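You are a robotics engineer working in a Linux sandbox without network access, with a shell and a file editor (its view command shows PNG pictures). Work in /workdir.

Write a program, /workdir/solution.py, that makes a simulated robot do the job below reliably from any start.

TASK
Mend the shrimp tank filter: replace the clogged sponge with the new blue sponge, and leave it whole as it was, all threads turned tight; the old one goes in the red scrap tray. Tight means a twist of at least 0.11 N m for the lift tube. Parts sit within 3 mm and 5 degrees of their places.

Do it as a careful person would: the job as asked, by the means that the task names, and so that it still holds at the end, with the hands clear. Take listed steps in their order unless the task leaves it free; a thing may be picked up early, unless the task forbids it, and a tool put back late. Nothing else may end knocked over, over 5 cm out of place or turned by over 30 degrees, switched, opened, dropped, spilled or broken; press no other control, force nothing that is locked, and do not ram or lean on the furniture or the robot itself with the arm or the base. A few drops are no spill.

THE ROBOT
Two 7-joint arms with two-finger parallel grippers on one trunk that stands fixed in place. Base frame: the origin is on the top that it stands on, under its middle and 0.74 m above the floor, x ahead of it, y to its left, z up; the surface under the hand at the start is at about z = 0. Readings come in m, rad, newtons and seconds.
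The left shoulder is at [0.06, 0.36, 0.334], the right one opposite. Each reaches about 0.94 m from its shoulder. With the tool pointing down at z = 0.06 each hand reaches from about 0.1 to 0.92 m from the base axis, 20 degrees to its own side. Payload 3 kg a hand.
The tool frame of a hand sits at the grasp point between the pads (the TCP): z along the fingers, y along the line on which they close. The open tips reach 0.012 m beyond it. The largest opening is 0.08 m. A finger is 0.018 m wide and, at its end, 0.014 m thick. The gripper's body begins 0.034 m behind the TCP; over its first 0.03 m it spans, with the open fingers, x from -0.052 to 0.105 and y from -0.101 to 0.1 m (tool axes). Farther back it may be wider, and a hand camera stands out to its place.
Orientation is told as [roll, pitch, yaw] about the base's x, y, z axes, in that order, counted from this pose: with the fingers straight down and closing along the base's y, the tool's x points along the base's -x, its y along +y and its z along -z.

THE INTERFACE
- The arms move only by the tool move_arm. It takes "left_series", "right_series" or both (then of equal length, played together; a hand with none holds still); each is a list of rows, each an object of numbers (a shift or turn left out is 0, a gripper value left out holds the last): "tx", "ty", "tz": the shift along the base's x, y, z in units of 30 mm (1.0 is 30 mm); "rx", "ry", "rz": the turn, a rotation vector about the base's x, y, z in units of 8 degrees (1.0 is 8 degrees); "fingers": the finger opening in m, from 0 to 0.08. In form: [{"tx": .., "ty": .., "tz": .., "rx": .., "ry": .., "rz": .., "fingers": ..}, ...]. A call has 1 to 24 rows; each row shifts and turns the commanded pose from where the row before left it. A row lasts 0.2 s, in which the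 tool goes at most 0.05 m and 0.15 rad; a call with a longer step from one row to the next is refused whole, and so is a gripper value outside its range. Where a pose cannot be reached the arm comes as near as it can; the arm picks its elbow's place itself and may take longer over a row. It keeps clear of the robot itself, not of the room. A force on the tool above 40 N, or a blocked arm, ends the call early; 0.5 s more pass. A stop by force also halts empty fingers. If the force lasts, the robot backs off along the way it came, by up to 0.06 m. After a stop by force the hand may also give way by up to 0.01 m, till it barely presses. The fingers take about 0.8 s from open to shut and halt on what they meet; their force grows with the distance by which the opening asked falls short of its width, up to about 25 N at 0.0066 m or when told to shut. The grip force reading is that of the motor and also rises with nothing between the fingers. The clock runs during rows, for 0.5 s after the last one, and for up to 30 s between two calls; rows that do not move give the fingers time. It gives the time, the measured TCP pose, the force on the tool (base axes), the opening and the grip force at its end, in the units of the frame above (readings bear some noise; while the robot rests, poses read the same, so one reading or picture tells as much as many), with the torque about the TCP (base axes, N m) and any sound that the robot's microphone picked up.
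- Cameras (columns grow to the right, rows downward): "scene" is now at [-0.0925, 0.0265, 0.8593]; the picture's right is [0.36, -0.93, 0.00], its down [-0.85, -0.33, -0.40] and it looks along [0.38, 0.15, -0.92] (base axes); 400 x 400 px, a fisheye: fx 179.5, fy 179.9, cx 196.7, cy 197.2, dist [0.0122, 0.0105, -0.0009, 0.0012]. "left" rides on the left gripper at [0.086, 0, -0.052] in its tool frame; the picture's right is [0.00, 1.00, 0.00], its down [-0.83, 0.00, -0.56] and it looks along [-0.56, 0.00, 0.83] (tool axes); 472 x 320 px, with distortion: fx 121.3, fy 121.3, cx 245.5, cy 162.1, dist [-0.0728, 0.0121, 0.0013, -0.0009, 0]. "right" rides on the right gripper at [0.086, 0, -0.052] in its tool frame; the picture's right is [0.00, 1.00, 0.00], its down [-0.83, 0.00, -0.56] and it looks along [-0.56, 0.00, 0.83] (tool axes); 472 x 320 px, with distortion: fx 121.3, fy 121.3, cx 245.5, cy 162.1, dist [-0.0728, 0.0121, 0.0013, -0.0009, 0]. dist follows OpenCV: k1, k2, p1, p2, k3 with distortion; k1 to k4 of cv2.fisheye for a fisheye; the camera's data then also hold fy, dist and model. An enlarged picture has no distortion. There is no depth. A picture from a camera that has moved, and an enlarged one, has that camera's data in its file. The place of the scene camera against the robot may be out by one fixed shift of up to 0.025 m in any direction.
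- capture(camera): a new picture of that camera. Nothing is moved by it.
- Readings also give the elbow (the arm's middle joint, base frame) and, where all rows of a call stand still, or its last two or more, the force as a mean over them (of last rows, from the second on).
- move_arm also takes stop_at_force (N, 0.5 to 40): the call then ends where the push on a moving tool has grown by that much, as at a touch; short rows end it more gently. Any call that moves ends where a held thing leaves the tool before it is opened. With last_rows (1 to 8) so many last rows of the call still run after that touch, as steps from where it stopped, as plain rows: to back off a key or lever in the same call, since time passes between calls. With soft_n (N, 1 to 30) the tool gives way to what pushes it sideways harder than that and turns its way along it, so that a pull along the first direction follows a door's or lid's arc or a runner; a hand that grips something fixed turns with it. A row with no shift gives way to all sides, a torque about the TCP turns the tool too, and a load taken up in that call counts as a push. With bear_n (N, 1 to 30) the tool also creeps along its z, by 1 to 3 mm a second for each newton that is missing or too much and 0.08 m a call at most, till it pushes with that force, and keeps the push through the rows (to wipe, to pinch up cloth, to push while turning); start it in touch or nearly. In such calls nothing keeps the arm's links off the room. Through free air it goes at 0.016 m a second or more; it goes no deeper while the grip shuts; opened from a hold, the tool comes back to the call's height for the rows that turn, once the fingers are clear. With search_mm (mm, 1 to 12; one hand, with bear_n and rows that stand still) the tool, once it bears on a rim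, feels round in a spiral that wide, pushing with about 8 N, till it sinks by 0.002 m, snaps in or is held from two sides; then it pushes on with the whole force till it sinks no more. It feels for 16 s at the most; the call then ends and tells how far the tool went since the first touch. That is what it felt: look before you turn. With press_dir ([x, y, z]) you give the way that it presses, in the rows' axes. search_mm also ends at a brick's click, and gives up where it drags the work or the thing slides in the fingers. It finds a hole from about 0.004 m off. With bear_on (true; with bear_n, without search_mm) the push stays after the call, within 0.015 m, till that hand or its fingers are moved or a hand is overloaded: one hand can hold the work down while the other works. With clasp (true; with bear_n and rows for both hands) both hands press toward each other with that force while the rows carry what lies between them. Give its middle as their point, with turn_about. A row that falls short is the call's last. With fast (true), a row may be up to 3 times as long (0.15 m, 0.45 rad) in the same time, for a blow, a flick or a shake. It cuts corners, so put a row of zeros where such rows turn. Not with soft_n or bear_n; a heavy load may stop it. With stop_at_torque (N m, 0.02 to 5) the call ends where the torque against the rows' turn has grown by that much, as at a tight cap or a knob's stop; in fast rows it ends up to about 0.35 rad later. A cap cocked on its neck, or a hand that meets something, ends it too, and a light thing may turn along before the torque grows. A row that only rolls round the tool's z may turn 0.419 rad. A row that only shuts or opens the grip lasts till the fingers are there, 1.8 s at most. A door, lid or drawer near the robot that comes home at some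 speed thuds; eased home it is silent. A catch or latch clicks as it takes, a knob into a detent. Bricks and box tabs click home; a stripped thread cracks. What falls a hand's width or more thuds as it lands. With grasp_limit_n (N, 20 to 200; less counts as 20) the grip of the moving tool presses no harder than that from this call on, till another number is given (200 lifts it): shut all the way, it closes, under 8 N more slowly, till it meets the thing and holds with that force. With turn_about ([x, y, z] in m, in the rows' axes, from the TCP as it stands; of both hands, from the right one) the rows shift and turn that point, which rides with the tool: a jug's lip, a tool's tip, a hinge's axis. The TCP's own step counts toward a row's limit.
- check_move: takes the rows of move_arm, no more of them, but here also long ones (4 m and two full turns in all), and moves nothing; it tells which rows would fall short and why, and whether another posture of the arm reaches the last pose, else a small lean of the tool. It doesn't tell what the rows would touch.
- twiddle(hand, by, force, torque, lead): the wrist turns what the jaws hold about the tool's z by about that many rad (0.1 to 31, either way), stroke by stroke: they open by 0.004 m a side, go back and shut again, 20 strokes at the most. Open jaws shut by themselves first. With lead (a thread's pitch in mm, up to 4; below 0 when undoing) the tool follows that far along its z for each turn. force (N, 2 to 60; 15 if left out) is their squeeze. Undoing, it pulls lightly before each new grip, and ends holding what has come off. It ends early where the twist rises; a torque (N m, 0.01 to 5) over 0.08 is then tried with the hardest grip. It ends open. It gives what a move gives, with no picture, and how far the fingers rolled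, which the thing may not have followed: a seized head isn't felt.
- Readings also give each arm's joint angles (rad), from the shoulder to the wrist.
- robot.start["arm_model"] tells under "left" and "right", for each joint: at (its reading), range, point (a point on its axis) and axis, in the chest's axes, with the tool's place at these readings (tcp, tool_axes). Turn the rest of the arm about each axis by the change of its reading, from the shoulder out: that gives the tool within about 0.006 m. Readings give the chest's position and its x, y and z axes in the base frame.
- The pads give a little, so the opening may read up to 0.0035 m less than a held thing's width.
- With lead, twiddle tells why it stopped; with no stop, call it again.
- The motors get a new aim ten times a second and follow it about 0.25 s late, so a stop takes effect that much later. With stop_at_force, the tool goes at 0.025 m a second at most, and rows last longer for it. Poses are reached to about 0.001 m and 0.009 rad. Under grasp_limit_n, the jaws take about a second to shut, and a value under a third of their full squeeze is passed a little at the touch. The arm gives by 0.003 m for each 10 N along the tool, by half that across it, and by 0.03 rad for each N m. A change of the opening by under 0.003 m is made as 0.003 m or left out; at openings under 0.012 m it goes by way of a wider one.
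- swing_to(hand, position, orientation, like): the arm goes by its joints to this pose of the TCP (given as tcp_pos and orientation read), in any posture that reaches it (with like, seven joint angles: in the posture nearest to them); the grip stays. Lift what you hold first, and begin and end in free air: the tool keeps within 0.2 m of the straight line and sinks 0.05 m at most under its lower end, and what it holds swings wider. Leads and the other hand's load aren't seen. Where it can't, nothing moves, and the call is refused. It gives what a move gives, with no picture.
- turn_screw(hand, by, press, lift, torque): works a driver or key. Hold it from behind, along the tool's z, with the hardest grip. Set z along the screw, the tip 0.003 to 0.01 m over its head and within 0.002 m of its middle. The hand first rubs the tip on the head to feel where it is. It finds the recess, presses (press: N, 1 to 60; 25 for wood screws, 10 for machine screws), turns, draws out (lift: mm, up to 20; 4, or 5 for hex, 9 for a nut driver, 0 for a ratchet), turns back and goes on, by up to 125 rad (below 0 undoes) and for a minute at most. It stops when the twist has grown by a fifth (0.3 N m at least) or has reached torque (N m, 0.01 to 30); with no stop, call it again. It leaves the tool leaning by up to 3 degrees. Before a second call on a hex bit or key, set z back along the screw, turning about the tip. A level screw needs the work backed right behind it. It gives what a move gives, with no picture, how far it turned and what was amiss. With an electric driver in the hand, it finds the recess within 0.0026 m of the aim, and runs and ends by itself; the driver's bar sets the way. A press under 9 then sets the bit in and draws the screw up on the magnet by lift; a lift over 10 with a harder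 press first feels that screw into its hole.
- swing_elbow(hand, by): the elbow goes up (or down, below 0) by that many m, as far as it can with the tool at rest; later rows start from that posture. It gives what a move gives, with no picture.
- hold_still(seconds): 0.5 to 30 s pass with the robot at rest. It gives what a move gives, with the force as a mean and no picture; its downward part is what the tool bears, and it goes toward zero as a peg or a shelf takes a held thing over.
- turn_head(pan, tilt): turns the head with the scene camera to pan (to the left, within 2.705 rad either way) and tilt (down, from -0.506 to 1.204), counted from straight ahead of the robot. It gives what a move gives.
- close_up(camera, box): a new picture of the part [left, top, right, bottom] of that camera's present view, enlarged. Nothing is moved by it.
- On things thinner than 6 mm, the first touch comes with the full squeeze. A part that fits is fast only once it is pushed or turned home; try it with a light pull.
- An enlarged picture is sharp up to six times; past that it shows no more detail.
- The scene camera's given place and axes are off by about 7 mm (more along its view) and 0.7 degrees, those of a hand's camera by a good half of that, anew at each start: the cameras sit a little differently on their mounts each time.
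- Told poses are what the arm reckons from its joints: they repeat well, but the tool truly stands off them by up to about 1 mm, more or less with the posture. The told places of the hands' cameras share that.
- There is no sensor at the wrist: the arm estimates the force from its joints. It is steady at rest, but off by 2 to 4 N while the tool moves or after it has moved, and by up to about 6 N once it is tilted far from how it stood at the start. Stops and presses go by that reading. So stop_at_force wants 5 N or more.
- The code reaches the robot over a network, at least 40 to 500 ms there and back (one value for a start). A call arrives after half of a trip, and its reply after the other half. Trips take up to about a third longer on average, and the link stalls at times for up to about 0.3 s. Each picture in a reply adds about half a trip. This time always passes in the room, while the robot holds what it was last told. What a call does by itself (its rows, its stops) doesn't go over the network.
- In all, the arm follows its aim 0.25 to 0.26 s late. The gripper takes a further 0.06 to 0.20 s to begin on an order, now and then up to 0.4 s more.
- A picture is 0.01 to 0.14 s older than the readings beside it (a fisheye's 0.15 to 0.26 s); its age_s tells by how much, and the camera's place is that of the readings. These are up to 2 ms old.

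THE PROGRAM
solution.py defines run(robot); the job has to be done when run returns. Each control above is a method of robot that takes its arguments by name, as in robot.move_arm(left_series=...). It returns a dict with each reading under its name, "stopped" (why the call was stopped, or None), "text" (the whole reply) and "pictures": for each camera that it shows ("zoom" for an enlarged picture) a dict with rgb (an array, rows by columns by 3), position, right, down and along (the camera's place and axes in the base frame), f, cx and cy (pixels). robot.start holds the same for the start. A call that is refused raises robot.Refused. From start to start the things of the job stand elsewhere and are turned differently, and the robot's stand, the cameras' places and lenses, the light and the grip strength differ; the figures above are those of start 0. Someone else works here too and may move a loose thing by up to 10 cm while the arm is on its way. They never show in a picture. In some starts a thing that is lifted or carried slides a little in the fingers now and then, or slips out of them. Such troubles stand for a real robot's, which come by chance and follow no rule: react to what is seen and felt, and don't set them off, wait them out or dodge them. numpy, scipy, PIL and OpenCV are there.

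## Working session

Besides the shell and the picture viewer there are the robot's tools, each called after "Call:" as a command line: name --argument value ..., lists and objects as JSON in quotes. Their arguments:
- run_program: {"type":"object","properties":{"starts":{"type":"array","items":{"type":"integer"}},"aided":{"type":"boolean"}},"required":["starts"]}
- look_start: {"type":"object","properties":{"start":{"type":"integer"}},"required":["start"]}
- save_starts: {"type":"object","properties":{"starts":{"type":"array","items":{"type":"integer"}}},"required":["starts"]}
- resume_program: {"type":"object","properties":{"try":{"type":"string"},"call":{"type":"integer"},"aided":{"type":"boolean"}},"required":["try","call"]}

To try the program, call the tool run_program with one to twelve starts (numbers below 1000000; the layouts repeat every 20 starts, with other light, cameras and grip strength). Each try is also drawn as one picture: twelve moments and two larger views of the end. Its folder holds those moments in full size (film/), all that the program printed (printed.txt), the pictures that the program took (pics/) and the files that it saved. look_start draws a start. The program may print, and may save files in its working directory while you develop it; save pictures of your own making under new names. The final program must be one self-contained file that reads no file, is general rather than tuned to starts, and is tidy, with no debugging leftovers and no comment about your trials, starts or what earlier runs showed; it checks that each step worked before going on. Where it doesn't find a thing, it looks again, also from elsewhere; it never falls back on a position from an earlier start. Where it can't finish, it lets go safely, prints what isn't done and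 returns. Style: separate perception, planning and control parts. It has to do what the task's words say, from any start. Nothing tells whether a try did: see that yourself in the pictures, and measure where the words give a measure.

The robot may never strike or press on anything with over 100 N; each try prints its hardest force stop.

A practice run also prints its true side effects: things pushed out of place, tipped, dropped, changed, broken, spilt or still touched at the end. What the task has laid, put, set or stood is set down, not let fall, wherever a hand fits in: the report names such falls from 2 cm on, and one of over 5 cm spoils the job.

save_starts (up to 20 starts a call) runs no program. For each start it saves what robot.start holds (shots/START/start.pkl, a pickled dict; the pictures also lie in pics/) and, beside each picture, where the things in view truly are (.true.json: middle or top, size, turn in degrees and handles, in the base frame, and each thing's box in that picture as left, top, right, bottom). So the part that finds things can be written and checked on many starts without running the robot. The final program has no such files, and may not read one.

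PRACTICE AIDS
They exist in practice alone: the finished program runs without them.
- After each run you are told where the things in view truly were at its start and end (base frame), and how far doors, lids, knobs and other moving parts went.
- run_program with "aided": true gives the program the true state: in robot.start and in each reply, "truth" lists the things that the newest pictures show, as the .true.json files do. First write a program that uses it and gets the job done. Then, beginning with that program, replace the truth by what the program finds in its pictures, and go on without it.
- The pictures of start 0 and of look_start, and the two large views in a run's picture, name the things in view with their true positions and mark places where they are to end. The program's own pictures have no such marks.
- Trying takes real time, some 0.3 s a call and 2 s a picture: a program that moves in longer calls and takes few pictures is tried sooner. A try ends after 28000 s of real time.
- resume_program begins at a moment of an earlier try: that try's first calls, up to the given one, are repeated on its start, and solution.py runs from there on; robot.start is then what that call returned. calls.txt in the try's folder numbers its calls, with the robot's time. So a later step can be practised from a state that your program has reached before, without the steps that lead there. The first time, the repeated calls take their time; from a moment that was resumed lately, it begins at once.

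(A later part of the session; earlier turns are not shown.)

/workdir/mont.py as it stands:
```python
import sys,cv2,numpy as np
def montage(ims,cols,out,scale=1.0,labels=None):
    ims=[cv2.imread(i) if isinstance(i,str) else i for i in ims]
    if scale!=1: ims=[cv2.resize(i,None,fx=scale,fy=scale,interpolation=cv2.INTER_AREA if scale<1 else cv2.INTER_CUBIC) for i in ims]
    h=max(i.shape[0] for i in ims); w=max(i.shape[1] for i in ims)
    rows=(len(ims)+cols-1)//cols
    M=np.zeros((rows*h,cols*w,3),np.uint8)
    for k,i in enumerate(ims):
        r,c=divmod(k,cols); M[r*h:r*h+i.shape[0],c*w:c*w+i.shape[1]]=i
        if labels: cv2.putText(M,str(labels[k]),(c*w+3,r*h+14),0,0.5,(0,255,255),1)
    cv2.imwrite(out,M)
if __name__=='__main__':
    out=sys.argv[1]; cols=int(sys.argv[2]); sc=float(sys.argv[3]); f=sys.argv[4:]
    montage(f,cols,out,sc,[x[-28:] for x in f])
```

```bash
cd /workdir; cut -c1-400 runs/009_start13/printed.txt | head -12; python3 mont.py v/a.png 4 1.2 runs/009_start{13,11,15,0}/film/0[1]*.png runs/009_start{13,11,15,0}/film/11*.png $(for s in 13 11 15 0; do ls runs/009_start$s/pics/*zoom.png | head -1; done)
```

```text
every row is in reach
{'stopped': None, 'every row is in reach': '', 'truth': [{'name': 'sponge filter foot', 'centre': [0.125, 0.144, 0.068], 'size': [0.116, 0.116, 0.136], 'yaw': -25.0, 'tilt': 0, 'foot_top_z': [0.0, 0.136]}, {'name': 'filter stone basket', 'centre': [0.125, 0.144, 0.032], 'size': [0.056, 0.056, 0.024], 'yaw': -25.0, 'tilt': 0, 'foot_top_z': [0.02, 0.044]}, {'name': 'blue sponge', 'centre': [0.179, -
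right hand would fall short: row 1 (row 1: the arm is stretched; short by 0.754 m and 0.0 rad; no clear posture reaches the last pose from here)
{'stopped': None, 'right hand would fall short': 'row 1 (row 1: the arm is stretched; short by 0.754 m and 0.0 rad; no clear posture reaches the last pose from here)', 'truth': [{'name': 'sponge filter foot', 'centre': [0.125, 0.144, 0.068], 'size': [0.116, 0.116, 0.136], 'yaw': -25.0, 'tilt': 0, 'foot_top_z': [0.0, 0.136]}, {'name': 'filter stone basket', 'centre': [0.125, 0.144, 0.032], 'size': 
left t 3.1 p [0.2876, 0.6326, 0.4662] o [0.019, 0.009, 0.581] F [1.9, -3.3, 0.5] T [0.12, -0.01, -0.02] op 0.08 0.1 stop stopped in row 10 (left hand): the force on the tool passed its limit at 68 N (the readings are from after the stop); the commanded pose is now the measured one pics []
[-0.318, -0.71, -0.391, 2.321, -0.271, 1.503, -0.019]
high dp [-1.3  0.1  0.3] dR [ 0.  0. -3.] [0.963, -0.155, 0.461, 2.154, 0.075, 1.129, -0.054] None
rel 180 dp [-1.2  0.8  0.3] dR [ 0.  2. -5.] [0.953, 0.035, 0.492, 2.332, -0.021, 0.782, 0.021] None
rel 90 dp [-0.8  0.4  0.3] dR [2.000e+00 1.000e+00 1.041e+03] [0.958, 0.033, 0.487, 2.334, -0.021, 0.778, 0.546] None
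rel 180 dp [-1.2  0.1  1.1] dR [  -0.    6. 1042.] [0.911, 0.033, 0.532, 2.33, -0.019, 0.787, -1.028] None
rel 270 dp [-0.9  0.1  1. ] dR [  -4.    3. -301.] [0.904, 0.035, 0.539, 2.33, -0.021, 0.787, -1.253] None
rel 360 dp [-1.   0.1  1. ] dR [-6.000e+00 -1.000e+00 -1.873e+03] [0.906, 0.035, 0.539, 2.33, -0.021, 0.787, -1.253] None
```

View /workdir/v/a.png

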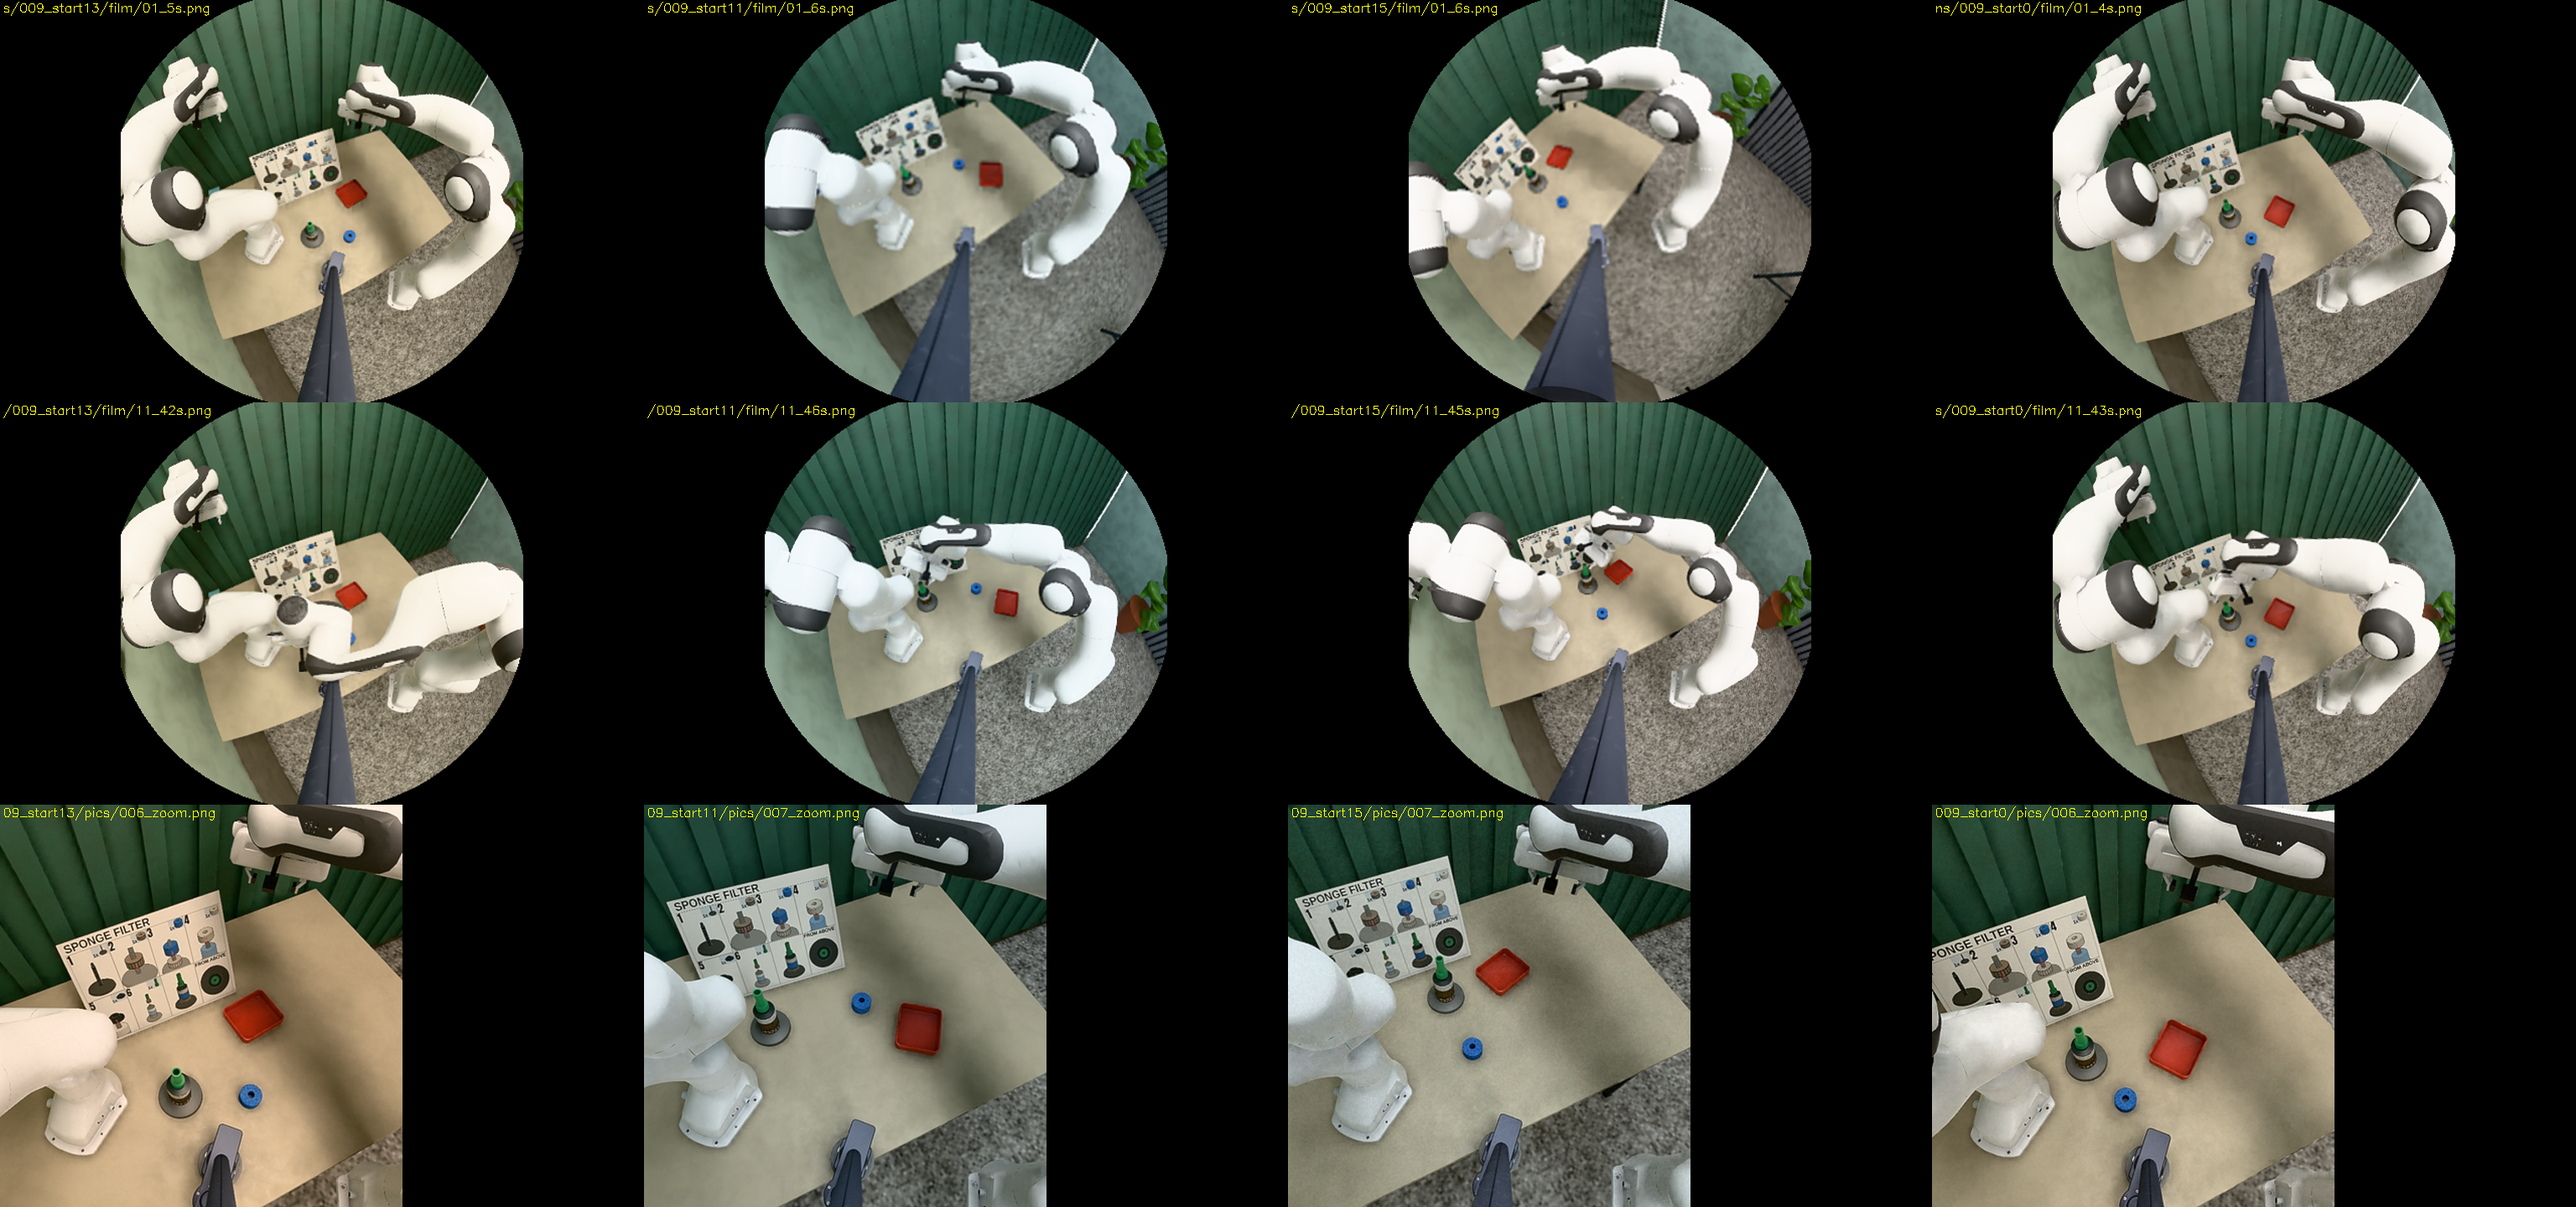

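```bash
cd /workdir
cat > ortho.py <<'E'
import numpy as np,cv2,pickle,json
from mont import montage
def proj(c,P):
    v=P-c['position']; x,y,z=v@c['right'],v@c['down'],v@c['along']
    r=np.hypot(x,y)+1e-12; th=np.arctan2(r,z); d=c['dist']
    k=th*(1+d[0]*th**2+d[1]*th**4+d[2]*th**6+d[3]*th**8)/r
    return c['cx']+c['f']*x*k,c['cy']+c['fy']*y*k
ims=[]
for s in (0,11,13,15,8,10):
    c=pickle.load(open(f'shots/{s}/start.pkl','rb'))['pictures']['scene']
    xs=np.arange(1.0,-0.6,-0.003); ys=np.arange(1.1,-0.7,-0.003)
    X,Y=np.meshgrid(xs,ys,indexing='ij'); u,v=proj(c,np.dstack([X,Y,0*X]))
    im=cv2.remap(c['rgb'][...,::-1].copy(),u.astype('f'),v.astype('f'),1)
    px=lambda x,y:(int((1.1-y)/0.003),int((1.0-x)/0.003))
    for g in np.arange(-0.6,1.11,0.2):
        cv2.line(im,px(g,1.1),px(g,-0.7),(255,255,255) if abs(g)<1e-6 else (120,120,120),1); cv2.line(im,px(1,g),px(-0.6,g),(255,255,255) if abs(g)<1e-6 else (120,120,120),1)
    for t in json.load(open(f'shots/{s}/pics/000_scene.true.json'))['things']:
        if t['name'] in('sponge filter leaflet','red scrap tray','sponge filter foot','blue sponge'):
            a=np.radians(t['yaw']); R=np.array([[np.cos(a),-np.sin(a)],[np.sin(a),np.cos(a)]])
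            P=[px(*(t['centre'][:2]+R@(np.array(t['size'][:2])*k/2))) for k in ([1,1],[1,-1],[-1,-1],[-1,1])]
            cv2.polylines(im,[np.array(P)],True,(255,0,255),1)
    ims.append(im)
montage(ims,3,'v/a.png',1,[0,11,13,15,8,10])
E
python3 ortho.py
```

```text
(no output)
```

View /workdir/v/a.png

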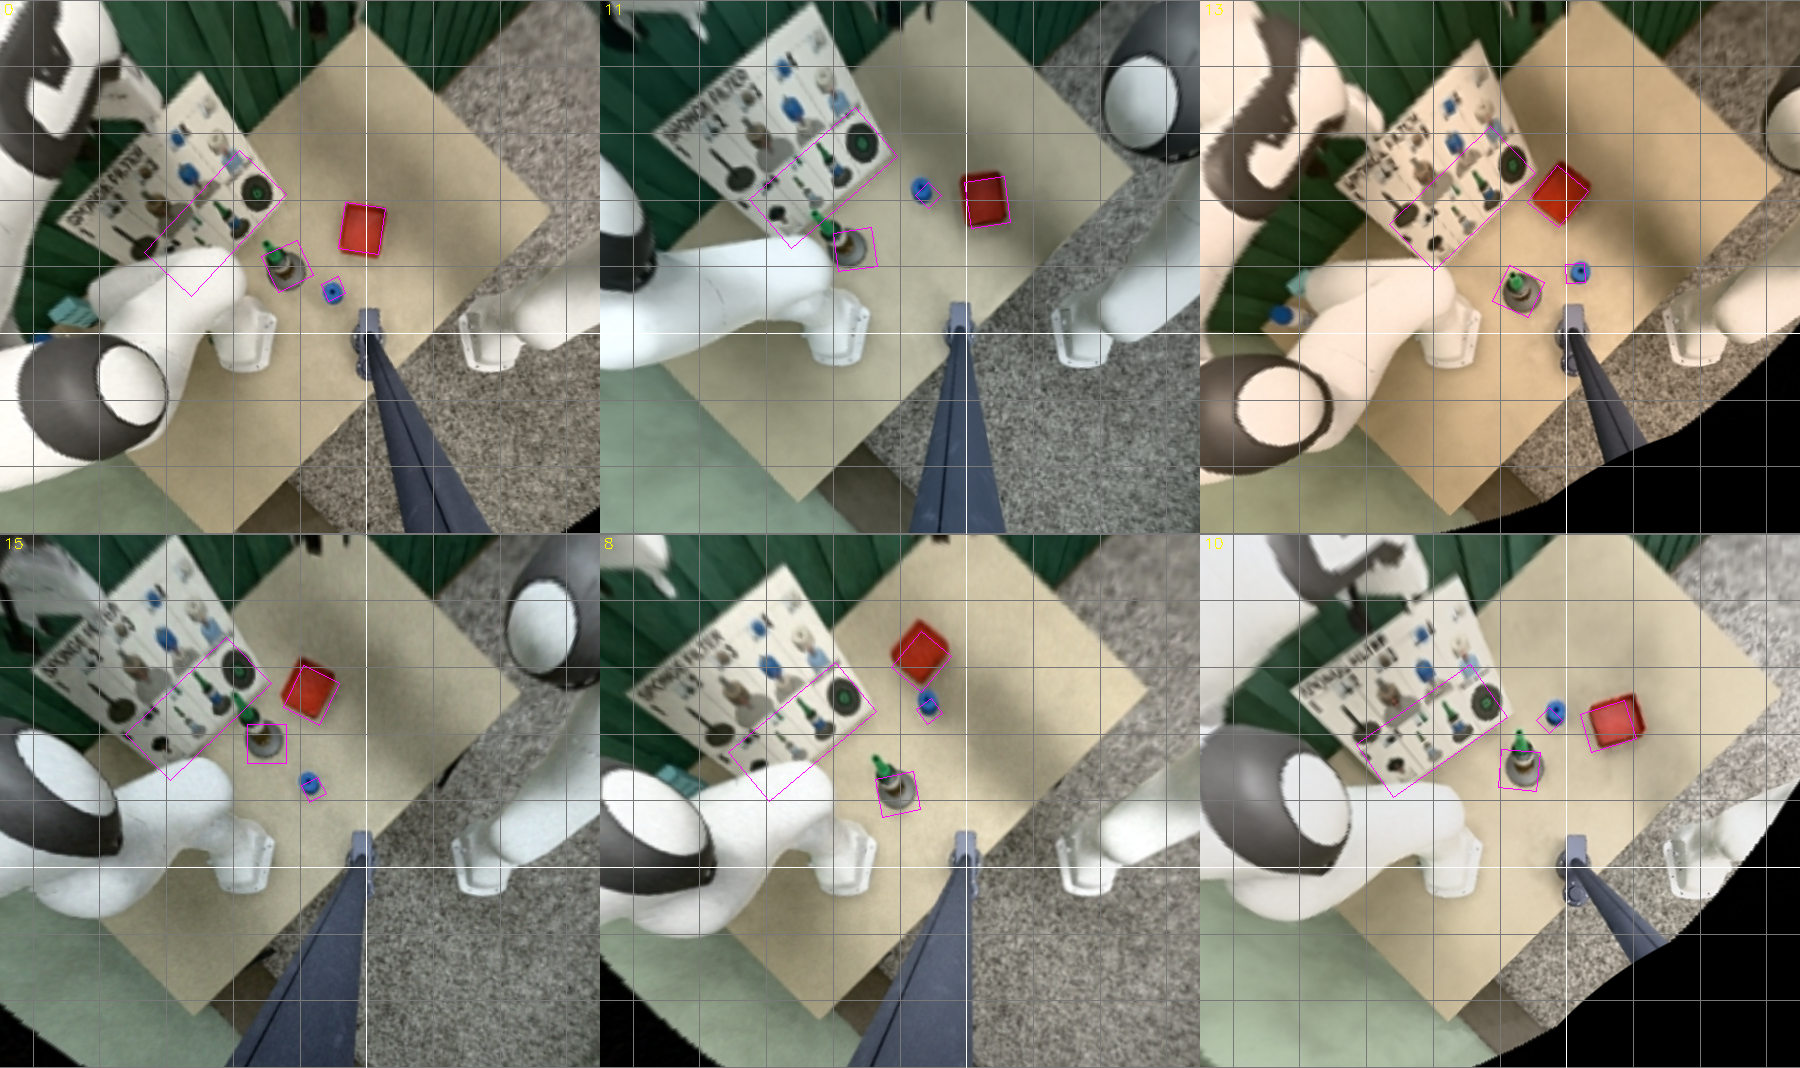

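```bash
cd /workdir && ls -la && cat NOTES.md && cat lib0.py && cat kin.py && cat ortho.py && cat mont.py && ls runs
```

```text
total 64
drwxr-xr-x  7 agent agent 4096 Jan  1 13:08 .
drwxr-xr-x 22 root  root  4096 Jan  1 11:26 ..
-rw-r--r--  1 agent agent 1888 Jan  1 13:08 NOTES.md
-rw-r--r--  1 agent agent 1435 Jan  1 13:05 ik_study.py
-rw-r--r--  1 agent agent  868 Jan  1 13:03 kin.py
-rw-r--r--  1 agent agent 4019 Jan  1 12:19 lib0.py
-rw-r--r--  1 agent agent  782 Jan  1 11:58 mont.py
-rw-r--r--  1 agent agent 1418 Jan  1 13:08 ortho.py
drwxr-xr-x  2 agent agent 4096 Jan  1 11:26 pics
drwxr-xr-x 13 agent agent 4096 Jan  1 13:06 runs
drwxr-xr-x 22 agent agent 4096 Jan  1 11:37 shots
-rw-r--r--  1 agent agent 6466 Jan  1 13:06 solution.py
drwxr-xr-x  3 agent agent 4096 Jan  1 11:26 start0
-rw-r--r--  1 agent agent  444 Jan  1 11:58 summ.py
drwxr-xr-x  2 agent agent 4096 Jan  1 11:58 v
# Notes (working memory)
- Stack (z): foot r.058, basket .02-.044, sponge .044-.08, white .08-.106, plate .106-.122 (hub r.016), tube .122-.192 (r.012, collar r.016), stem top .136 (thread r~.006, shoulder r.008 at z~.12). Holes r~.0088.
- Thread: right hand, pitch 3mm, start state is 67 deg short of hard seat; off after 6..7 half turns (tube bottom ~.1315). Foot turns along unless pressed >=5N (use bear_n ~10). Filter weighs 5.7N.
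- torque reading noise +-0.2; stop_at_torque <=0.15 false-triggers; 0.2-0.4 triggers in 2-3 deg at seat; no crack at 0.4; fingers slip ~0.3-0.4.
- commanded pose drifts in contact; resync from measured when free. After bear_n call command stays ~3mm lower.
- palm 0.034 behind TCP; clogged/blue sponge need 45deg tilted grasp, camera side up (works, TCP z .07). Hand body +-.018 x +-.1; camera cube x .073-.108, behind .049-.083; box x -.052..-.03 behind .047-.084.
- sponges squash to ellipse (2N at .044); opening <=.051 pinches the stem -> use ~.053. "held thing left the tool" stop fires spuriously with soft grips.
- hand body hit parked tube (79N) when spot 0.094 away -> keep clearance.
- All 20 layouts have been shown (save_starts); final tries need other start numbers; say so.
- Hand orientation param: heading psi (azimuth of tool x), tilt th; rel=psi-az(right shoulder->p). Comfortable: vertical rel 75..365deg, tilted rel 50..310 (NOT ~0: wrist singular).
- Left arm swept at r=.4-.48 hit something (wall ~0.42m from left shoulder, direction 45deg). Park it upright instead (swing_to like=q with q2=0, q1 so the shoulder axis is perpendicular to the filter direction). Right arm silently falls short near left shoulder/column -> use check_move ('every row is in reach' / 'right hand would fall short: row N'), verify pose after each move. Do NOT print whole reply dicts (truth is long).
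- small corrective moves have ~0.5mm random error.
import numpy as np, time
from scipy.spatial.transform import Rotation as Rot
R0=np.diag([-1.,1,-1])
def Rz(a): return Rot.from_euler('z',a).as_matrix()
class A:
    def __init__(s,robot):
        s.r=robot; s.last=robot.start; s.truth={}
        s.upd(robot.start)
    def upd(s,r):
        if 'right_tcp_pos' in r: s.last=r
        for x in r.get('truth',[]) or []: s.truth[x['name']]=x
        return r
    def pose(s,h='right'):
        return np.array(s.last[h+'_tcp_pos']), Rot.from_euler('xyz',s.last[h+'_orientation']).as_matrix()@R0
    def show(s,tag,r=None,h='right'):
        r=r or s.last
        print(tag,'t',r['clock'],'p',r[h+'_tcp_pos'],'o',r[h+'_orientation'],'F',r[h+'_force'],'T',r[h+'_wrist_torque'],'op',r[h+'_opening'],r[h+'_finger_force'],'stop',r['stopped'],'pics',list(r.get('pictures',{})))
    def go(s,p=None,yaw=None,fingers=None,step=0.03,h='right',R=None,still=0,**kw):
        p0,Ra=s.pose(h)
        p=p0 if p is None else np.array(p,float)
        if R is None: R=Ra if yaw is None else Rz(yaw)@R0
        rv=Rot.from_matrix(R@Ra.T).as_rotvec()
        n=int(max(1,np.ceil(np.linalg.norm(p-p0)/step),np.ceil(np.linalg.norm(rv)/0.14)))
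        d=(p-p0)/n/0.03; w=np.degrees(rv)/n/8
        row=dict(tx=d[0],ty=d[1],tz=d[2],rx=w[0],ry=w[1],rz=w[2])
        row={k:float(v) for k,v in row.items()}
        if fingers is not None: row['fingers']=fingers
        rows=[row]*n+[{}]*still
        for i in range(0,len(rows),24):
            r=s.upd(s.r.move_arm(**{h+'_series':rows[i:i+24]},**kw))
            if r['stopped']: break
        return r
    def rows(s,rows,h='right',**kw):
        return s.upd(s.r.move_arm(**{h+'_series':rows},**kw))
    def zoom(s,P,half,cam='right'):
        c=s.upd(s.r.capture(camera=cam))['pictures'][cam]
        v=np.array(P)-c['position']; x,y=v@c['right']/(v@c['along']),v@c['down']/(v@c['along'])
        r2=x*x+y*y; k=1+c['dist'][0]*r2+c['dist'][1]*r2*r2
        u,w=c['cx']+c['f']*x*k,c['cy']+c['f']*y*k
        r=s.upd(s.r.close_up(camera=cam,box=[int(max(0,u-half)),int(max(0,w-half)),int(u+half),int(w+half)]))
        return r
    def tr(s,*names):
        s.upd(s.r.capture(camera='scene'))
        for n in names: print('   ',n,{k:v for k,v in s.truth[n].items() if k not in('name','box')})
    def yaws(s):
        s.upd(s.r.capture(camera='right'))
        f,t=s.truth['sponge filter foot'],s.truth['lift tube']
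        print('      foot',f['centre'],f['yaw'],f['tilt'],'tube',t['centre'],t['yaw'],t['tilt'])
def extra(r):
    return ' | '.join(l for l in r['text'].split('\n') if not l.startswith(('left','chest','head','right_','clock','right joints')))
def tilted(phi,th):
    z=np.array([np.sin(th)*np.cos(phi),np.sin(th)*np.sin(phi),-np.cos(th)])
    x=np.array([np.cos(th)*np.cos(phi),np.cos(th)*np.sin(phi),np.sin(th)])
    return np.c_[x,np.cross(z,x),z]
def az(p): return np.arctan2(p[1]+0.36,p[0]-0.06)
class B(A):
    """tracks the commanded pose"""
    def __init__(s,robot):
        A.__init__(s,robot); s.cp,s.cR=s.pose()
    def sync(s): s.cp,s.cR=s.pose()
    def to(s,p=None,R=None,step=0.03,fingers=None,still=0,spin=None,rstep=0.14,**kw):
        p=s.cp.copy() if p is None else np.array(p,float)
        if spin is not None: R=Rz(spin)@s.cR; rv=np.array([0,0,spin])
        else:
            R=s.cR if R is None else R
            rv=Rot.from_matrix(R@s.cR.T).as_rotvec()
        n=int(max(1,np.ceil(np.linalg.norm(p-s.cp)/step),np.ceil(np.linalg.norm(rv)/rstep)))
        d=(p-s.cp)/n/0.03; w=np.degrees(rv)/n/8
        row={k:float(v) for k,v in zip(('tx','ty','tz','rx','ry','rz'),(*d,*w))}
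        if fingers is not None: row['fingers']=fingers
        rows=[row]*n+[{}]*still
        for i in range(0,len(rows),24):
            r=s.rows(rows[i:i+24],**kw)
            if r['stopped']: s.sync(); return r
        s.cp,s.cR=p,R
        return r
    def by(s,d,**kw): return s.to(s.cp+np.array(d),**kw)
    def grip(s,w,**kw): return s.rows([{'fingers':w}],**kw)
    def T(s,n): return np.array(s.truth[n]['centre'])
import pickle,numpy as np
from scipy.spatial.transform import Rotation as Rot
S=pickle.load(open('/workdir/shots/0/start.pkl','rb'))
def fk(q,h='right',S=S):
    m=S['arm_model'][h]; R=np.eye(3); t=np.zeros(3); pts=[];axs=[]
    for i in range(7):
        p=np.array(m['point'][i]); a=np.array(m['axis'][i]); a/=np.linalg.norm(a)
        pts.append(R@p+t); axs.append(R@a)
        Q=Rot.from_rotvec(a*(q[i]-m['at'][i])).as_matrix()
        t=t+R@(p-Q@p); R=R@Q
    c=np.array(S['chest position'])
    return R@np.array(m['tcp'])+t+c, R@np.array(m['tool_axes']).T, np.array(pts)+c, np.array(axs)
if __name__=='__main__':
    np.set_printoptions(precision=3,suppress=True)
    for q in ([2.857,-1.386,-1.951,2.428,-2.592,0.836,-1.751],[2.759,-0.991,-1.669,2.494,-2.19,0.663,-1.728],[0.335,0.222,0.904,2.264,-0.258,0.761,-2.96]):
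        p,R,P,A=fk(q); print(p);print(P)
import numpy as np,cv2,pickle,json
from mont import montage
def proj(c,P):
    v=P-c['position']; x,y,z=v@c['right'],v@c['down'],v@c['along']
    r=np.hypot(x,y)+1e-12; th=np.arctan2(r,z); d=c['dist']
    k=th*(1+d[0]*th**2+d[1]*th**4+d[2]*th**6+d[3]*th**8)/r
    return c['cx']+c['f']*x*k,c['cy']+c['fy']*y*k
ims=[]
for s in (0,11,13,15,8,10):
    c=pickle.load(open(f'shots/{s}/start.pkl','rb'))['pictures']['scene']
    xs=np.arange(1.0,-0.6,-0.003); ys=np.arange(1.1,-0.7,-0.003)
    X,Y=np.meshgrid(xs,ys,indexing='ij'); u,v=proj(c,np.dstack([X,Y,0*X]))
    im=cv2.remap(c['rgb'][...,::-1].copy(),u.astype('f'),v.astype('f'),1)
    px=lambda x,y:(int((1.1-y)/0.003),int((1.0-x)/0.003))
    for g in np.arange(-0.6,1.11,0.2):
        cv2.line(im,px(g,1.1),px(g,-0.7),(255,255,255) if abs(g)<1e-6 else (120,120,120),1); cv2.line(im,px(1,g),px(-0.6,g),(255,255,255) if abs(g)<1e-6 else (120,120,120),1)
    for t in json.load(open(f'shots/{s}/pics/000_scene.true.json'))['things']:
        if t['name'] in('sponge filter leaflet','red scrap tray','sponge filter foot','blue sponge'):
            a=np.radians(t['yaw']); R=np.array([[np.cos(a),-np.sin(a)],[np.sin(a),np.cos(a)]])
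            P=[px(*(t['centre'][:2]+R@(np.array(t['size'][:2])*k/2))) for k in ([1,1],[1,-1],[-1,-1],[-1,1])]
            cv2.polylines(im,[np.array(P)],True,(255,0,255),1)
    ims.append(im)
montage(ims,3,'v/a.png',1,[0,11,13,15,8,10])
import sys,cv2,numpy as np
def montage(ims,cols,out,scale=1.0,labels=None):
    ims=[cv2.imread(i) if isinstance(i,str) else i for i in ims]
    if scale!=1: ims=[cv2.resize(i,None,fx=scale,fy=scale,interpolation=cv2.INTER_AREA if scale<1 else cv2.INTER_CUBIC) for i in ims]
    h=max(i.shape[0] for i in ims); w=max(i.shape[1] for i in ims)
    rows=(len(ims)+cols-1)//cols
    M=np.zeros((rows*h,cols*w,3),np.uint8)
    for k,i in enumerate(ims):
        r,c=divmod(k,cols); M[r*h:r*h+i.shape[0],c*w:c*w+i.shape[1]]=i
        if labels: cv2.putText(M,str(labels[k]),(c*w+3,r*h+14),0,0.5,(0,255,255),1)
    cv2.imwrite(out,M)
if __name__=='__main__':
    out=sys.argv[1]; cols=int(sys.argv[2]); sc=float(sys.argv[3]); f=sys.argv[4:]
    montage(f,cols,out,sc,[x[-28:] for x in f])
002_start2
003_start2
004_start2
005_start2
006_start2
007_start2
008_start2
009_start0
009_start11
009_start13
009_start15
```

```bash
cd /workdir && cat summ.py && cat solution.py | tail -80
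```

```text
import json,pickle,numpy as np
for s in range(20):
    d=pickle.load(open(f'shots/{s}/start.pkl','rb'))
    t=json.load(open(f'shots/{s}/pics/000_scene.true.json'))['things']
    print('---',s,'L',d['left_tcp_pos'],d['left_orientation'],'R',d['right_tcp_pos'],d['right_orientation'],d.get('head pan, tilt'), d['chest position'])
    for x in t:
        print('   ',x['name'],x.get('centre',x.get('top')),x['size'],x['yaw'],x.get('foot_top_z'))
        return r
    def tr(s,*names):
        s.upd(s.r.capture(camera='scene'))
        for n in names: print('   ',n,{k:v for k,v in s.truth[n].items() if k not in('name','box')})
    def yaws(s):
        s.upd(s.r.capture(camera='right'))
        f,t=s.truth['sponge filter foot'],s.truth['lift tube']
        print('      foot',f['centre'],f['yaw'],f['tilt'],'tube',t['centre'],t['yaw'],t['tilt'])
def extra(r):
    return ' | '.join(l for l in r['text'].split('\n') if not l.startswith(('left','chest','head','right_','clock','right joints')))
def tilted(phi,th):
    z=np.array([np.sin(th)*np.cos(phi),np.sin(th)*np.sin(phi),-np.cos(th)])
    x=np.array([np.cos(th)*np.cos(phi),np.cos(th)*np.sin(phi),np.sin(th)])
    return np.c_[x,np.cross(z,x),z]
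def az(p): return np.arctan2(p[1]+0.36,p[0]-0.06)
class B(A):
    """tracks the commanded pose"""
    def __init__(s,robot):
        A.__init__(s,robot); s.cp,s.cR=s.pose()
    def sync(s): s.cp,s.cR=s.pose()
    def to(s,p=None,R=None,step=0.03,fingers=None,still=0,spin=None,rstep=0.14,**kw):
        p=s.cp.copy() if p is None else np.array(p,float)
        if spin is not None: R=Rz(spin)@s.cR; rv=np.array([0,0,spin])
        else:
            R=s.cR if R is None else R
            rv=Rot.from_matrix(R@s.cR.T).as_rotvec()
        n=int(max(1,np.ceil(np.linalg.norm(p-s.cp)/step),np.ceil(np.linalg.norm(rv)/rstep)))
        d=(p-s.cp)/n/0.03; w=np.degrees(rv)/n/8
        row={k:float(v) for k,v in zip(('tx','ty','tz','rx','ry','rz'),(*d,*w))}
        if fingers is not None: row['fingers']=fingers
        rows=[row]*n+[{}]*still
        for i in range(0,len(rows),24):
            r=s.rows(rows[i:i+24],**kw)
            if r['stopped']: s.sync(); return r
        s.cp,s.cR=p,R
        return r
    def by(s,d,**kw): return s.to(s.cp+np.array(d),**kw)
    def grip(s,w,**kw): return s.rows([{'fingers':w}],**kw)
    def T(s,n): return np.array(s.truth[n]['centre'])
def run(robot):
    a=B(robot)
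    F=a.T('sponge filter foot')[:2]
    # park left
    p0,_=a.pose('left'); s=np.array([0.06,0.36]); r0=np.linalg.norm(p0[:2]-s); a0=np.arctan2(*(p0[:2]-s)[::-1])
    a1=np.radians(120); n=24; rows=[]; prev=p0
    for k in range(1,n+1):
        u=k/n; an=a0+(a1-a0)*u; r=r0+(0.48-r0)*u
        p=np.array([*(s+r*np.array([np.cos(an),np.sin(an)])),p0[2]+(0.47-p0[2])*min(1,3*u)])
        d=(p-prev)/0.03; prev=p
        rows.append(dict(tx=d[0],ty=d[1],tz=d[2],rz=np.degrees(a1-a0)/n/8))
    r=robot.check_move(left_series=rows); print(r['text']); print({k:v for k,v in r.items() if k!='text'})
    r=robot.check_move(right_series=[{'tx':30.}]); print(r['text']); print({k:v for k,v in r.items() if k!='text'})
    try:
        a.rows(rows,h='left'); a.show('left',h='left'); print(a.last['left_joint angles'])
    except robot.Refused as e: print(e)
    a.upd(robot.turn_head(pan=0.35,tilt=1.1))
    robot.capture(camera='scene')
    robot.close_up(camera='scene',box=[110,100,290,280])
    b=az(F)
    def err(tag):
        p,R=a.pose(); print(tag,'dp',np.round((p-a.cp)*1000,1),'dR',np.round(Rot.from_matrix(R@a.cR.T).as_rotvec()*1000,0),a.last['right_joint angles'],a.last['stopped'])
    def view(half,Q):
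        c=a.upd(robot.capture(camera='right'))['pictures']['right']
        v=np.array(Q)-c['position']; x,y=v@c['right']/(v@c['along']),v@c['down']/(v@c['along'])
        r2=x*x+y*y; k=1+c['dist'][0]*r2+c['dist'][1]*r2*r2
        u,w=c['cx']+c['f']*x*k,c['cy']+c['f']*y*k
        robot.close_up(camera='right',box=[int(u-half*1.475),int(w-half),int(u+half*1.475),int(w+half)])
    a.to([*F,0.36],tilted(b+np.pi,0)); err('high'); robot.capture(camera='right')
    for rel in (180,90,180,270,360):
        a.to([*F,0.225],tilted(b+np.radians(rel),0)); err('rel %d'%rel)
        if rel!=180 or a.last['clock']>14: view(50,[*F,0.13])
    for rel in (270,180):
        psi=b+np.radians(rel)
        a.to([*(F-0.086*np.array([np.cos(psi),np.sin(psi)])),0.225],tilted(psi,0)); err('nadir %d'%rel); view(36,[*F,0.13])
    a.to([*F,0.24],tilted(b+np.radians(90),0)); err('v')
    a.to([*F,0.23],tilted(b+np.radians(80),np.pi/4)); err('tilt'); view(36,[*F,0.13])
    for k in range(8):
        p,R=a.pose(); e=np.array([*F,0.23])-p
        a.by(e); p,R=a.pose(); print('corr',np.round(e*1000,1),'->',np.round((p-[*F,0.23])*1000,1)); 
    a.rows([{}]*3); p,R=a.pose(); print('still',np.round((p-[*F,0.23])*1000,1))
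```

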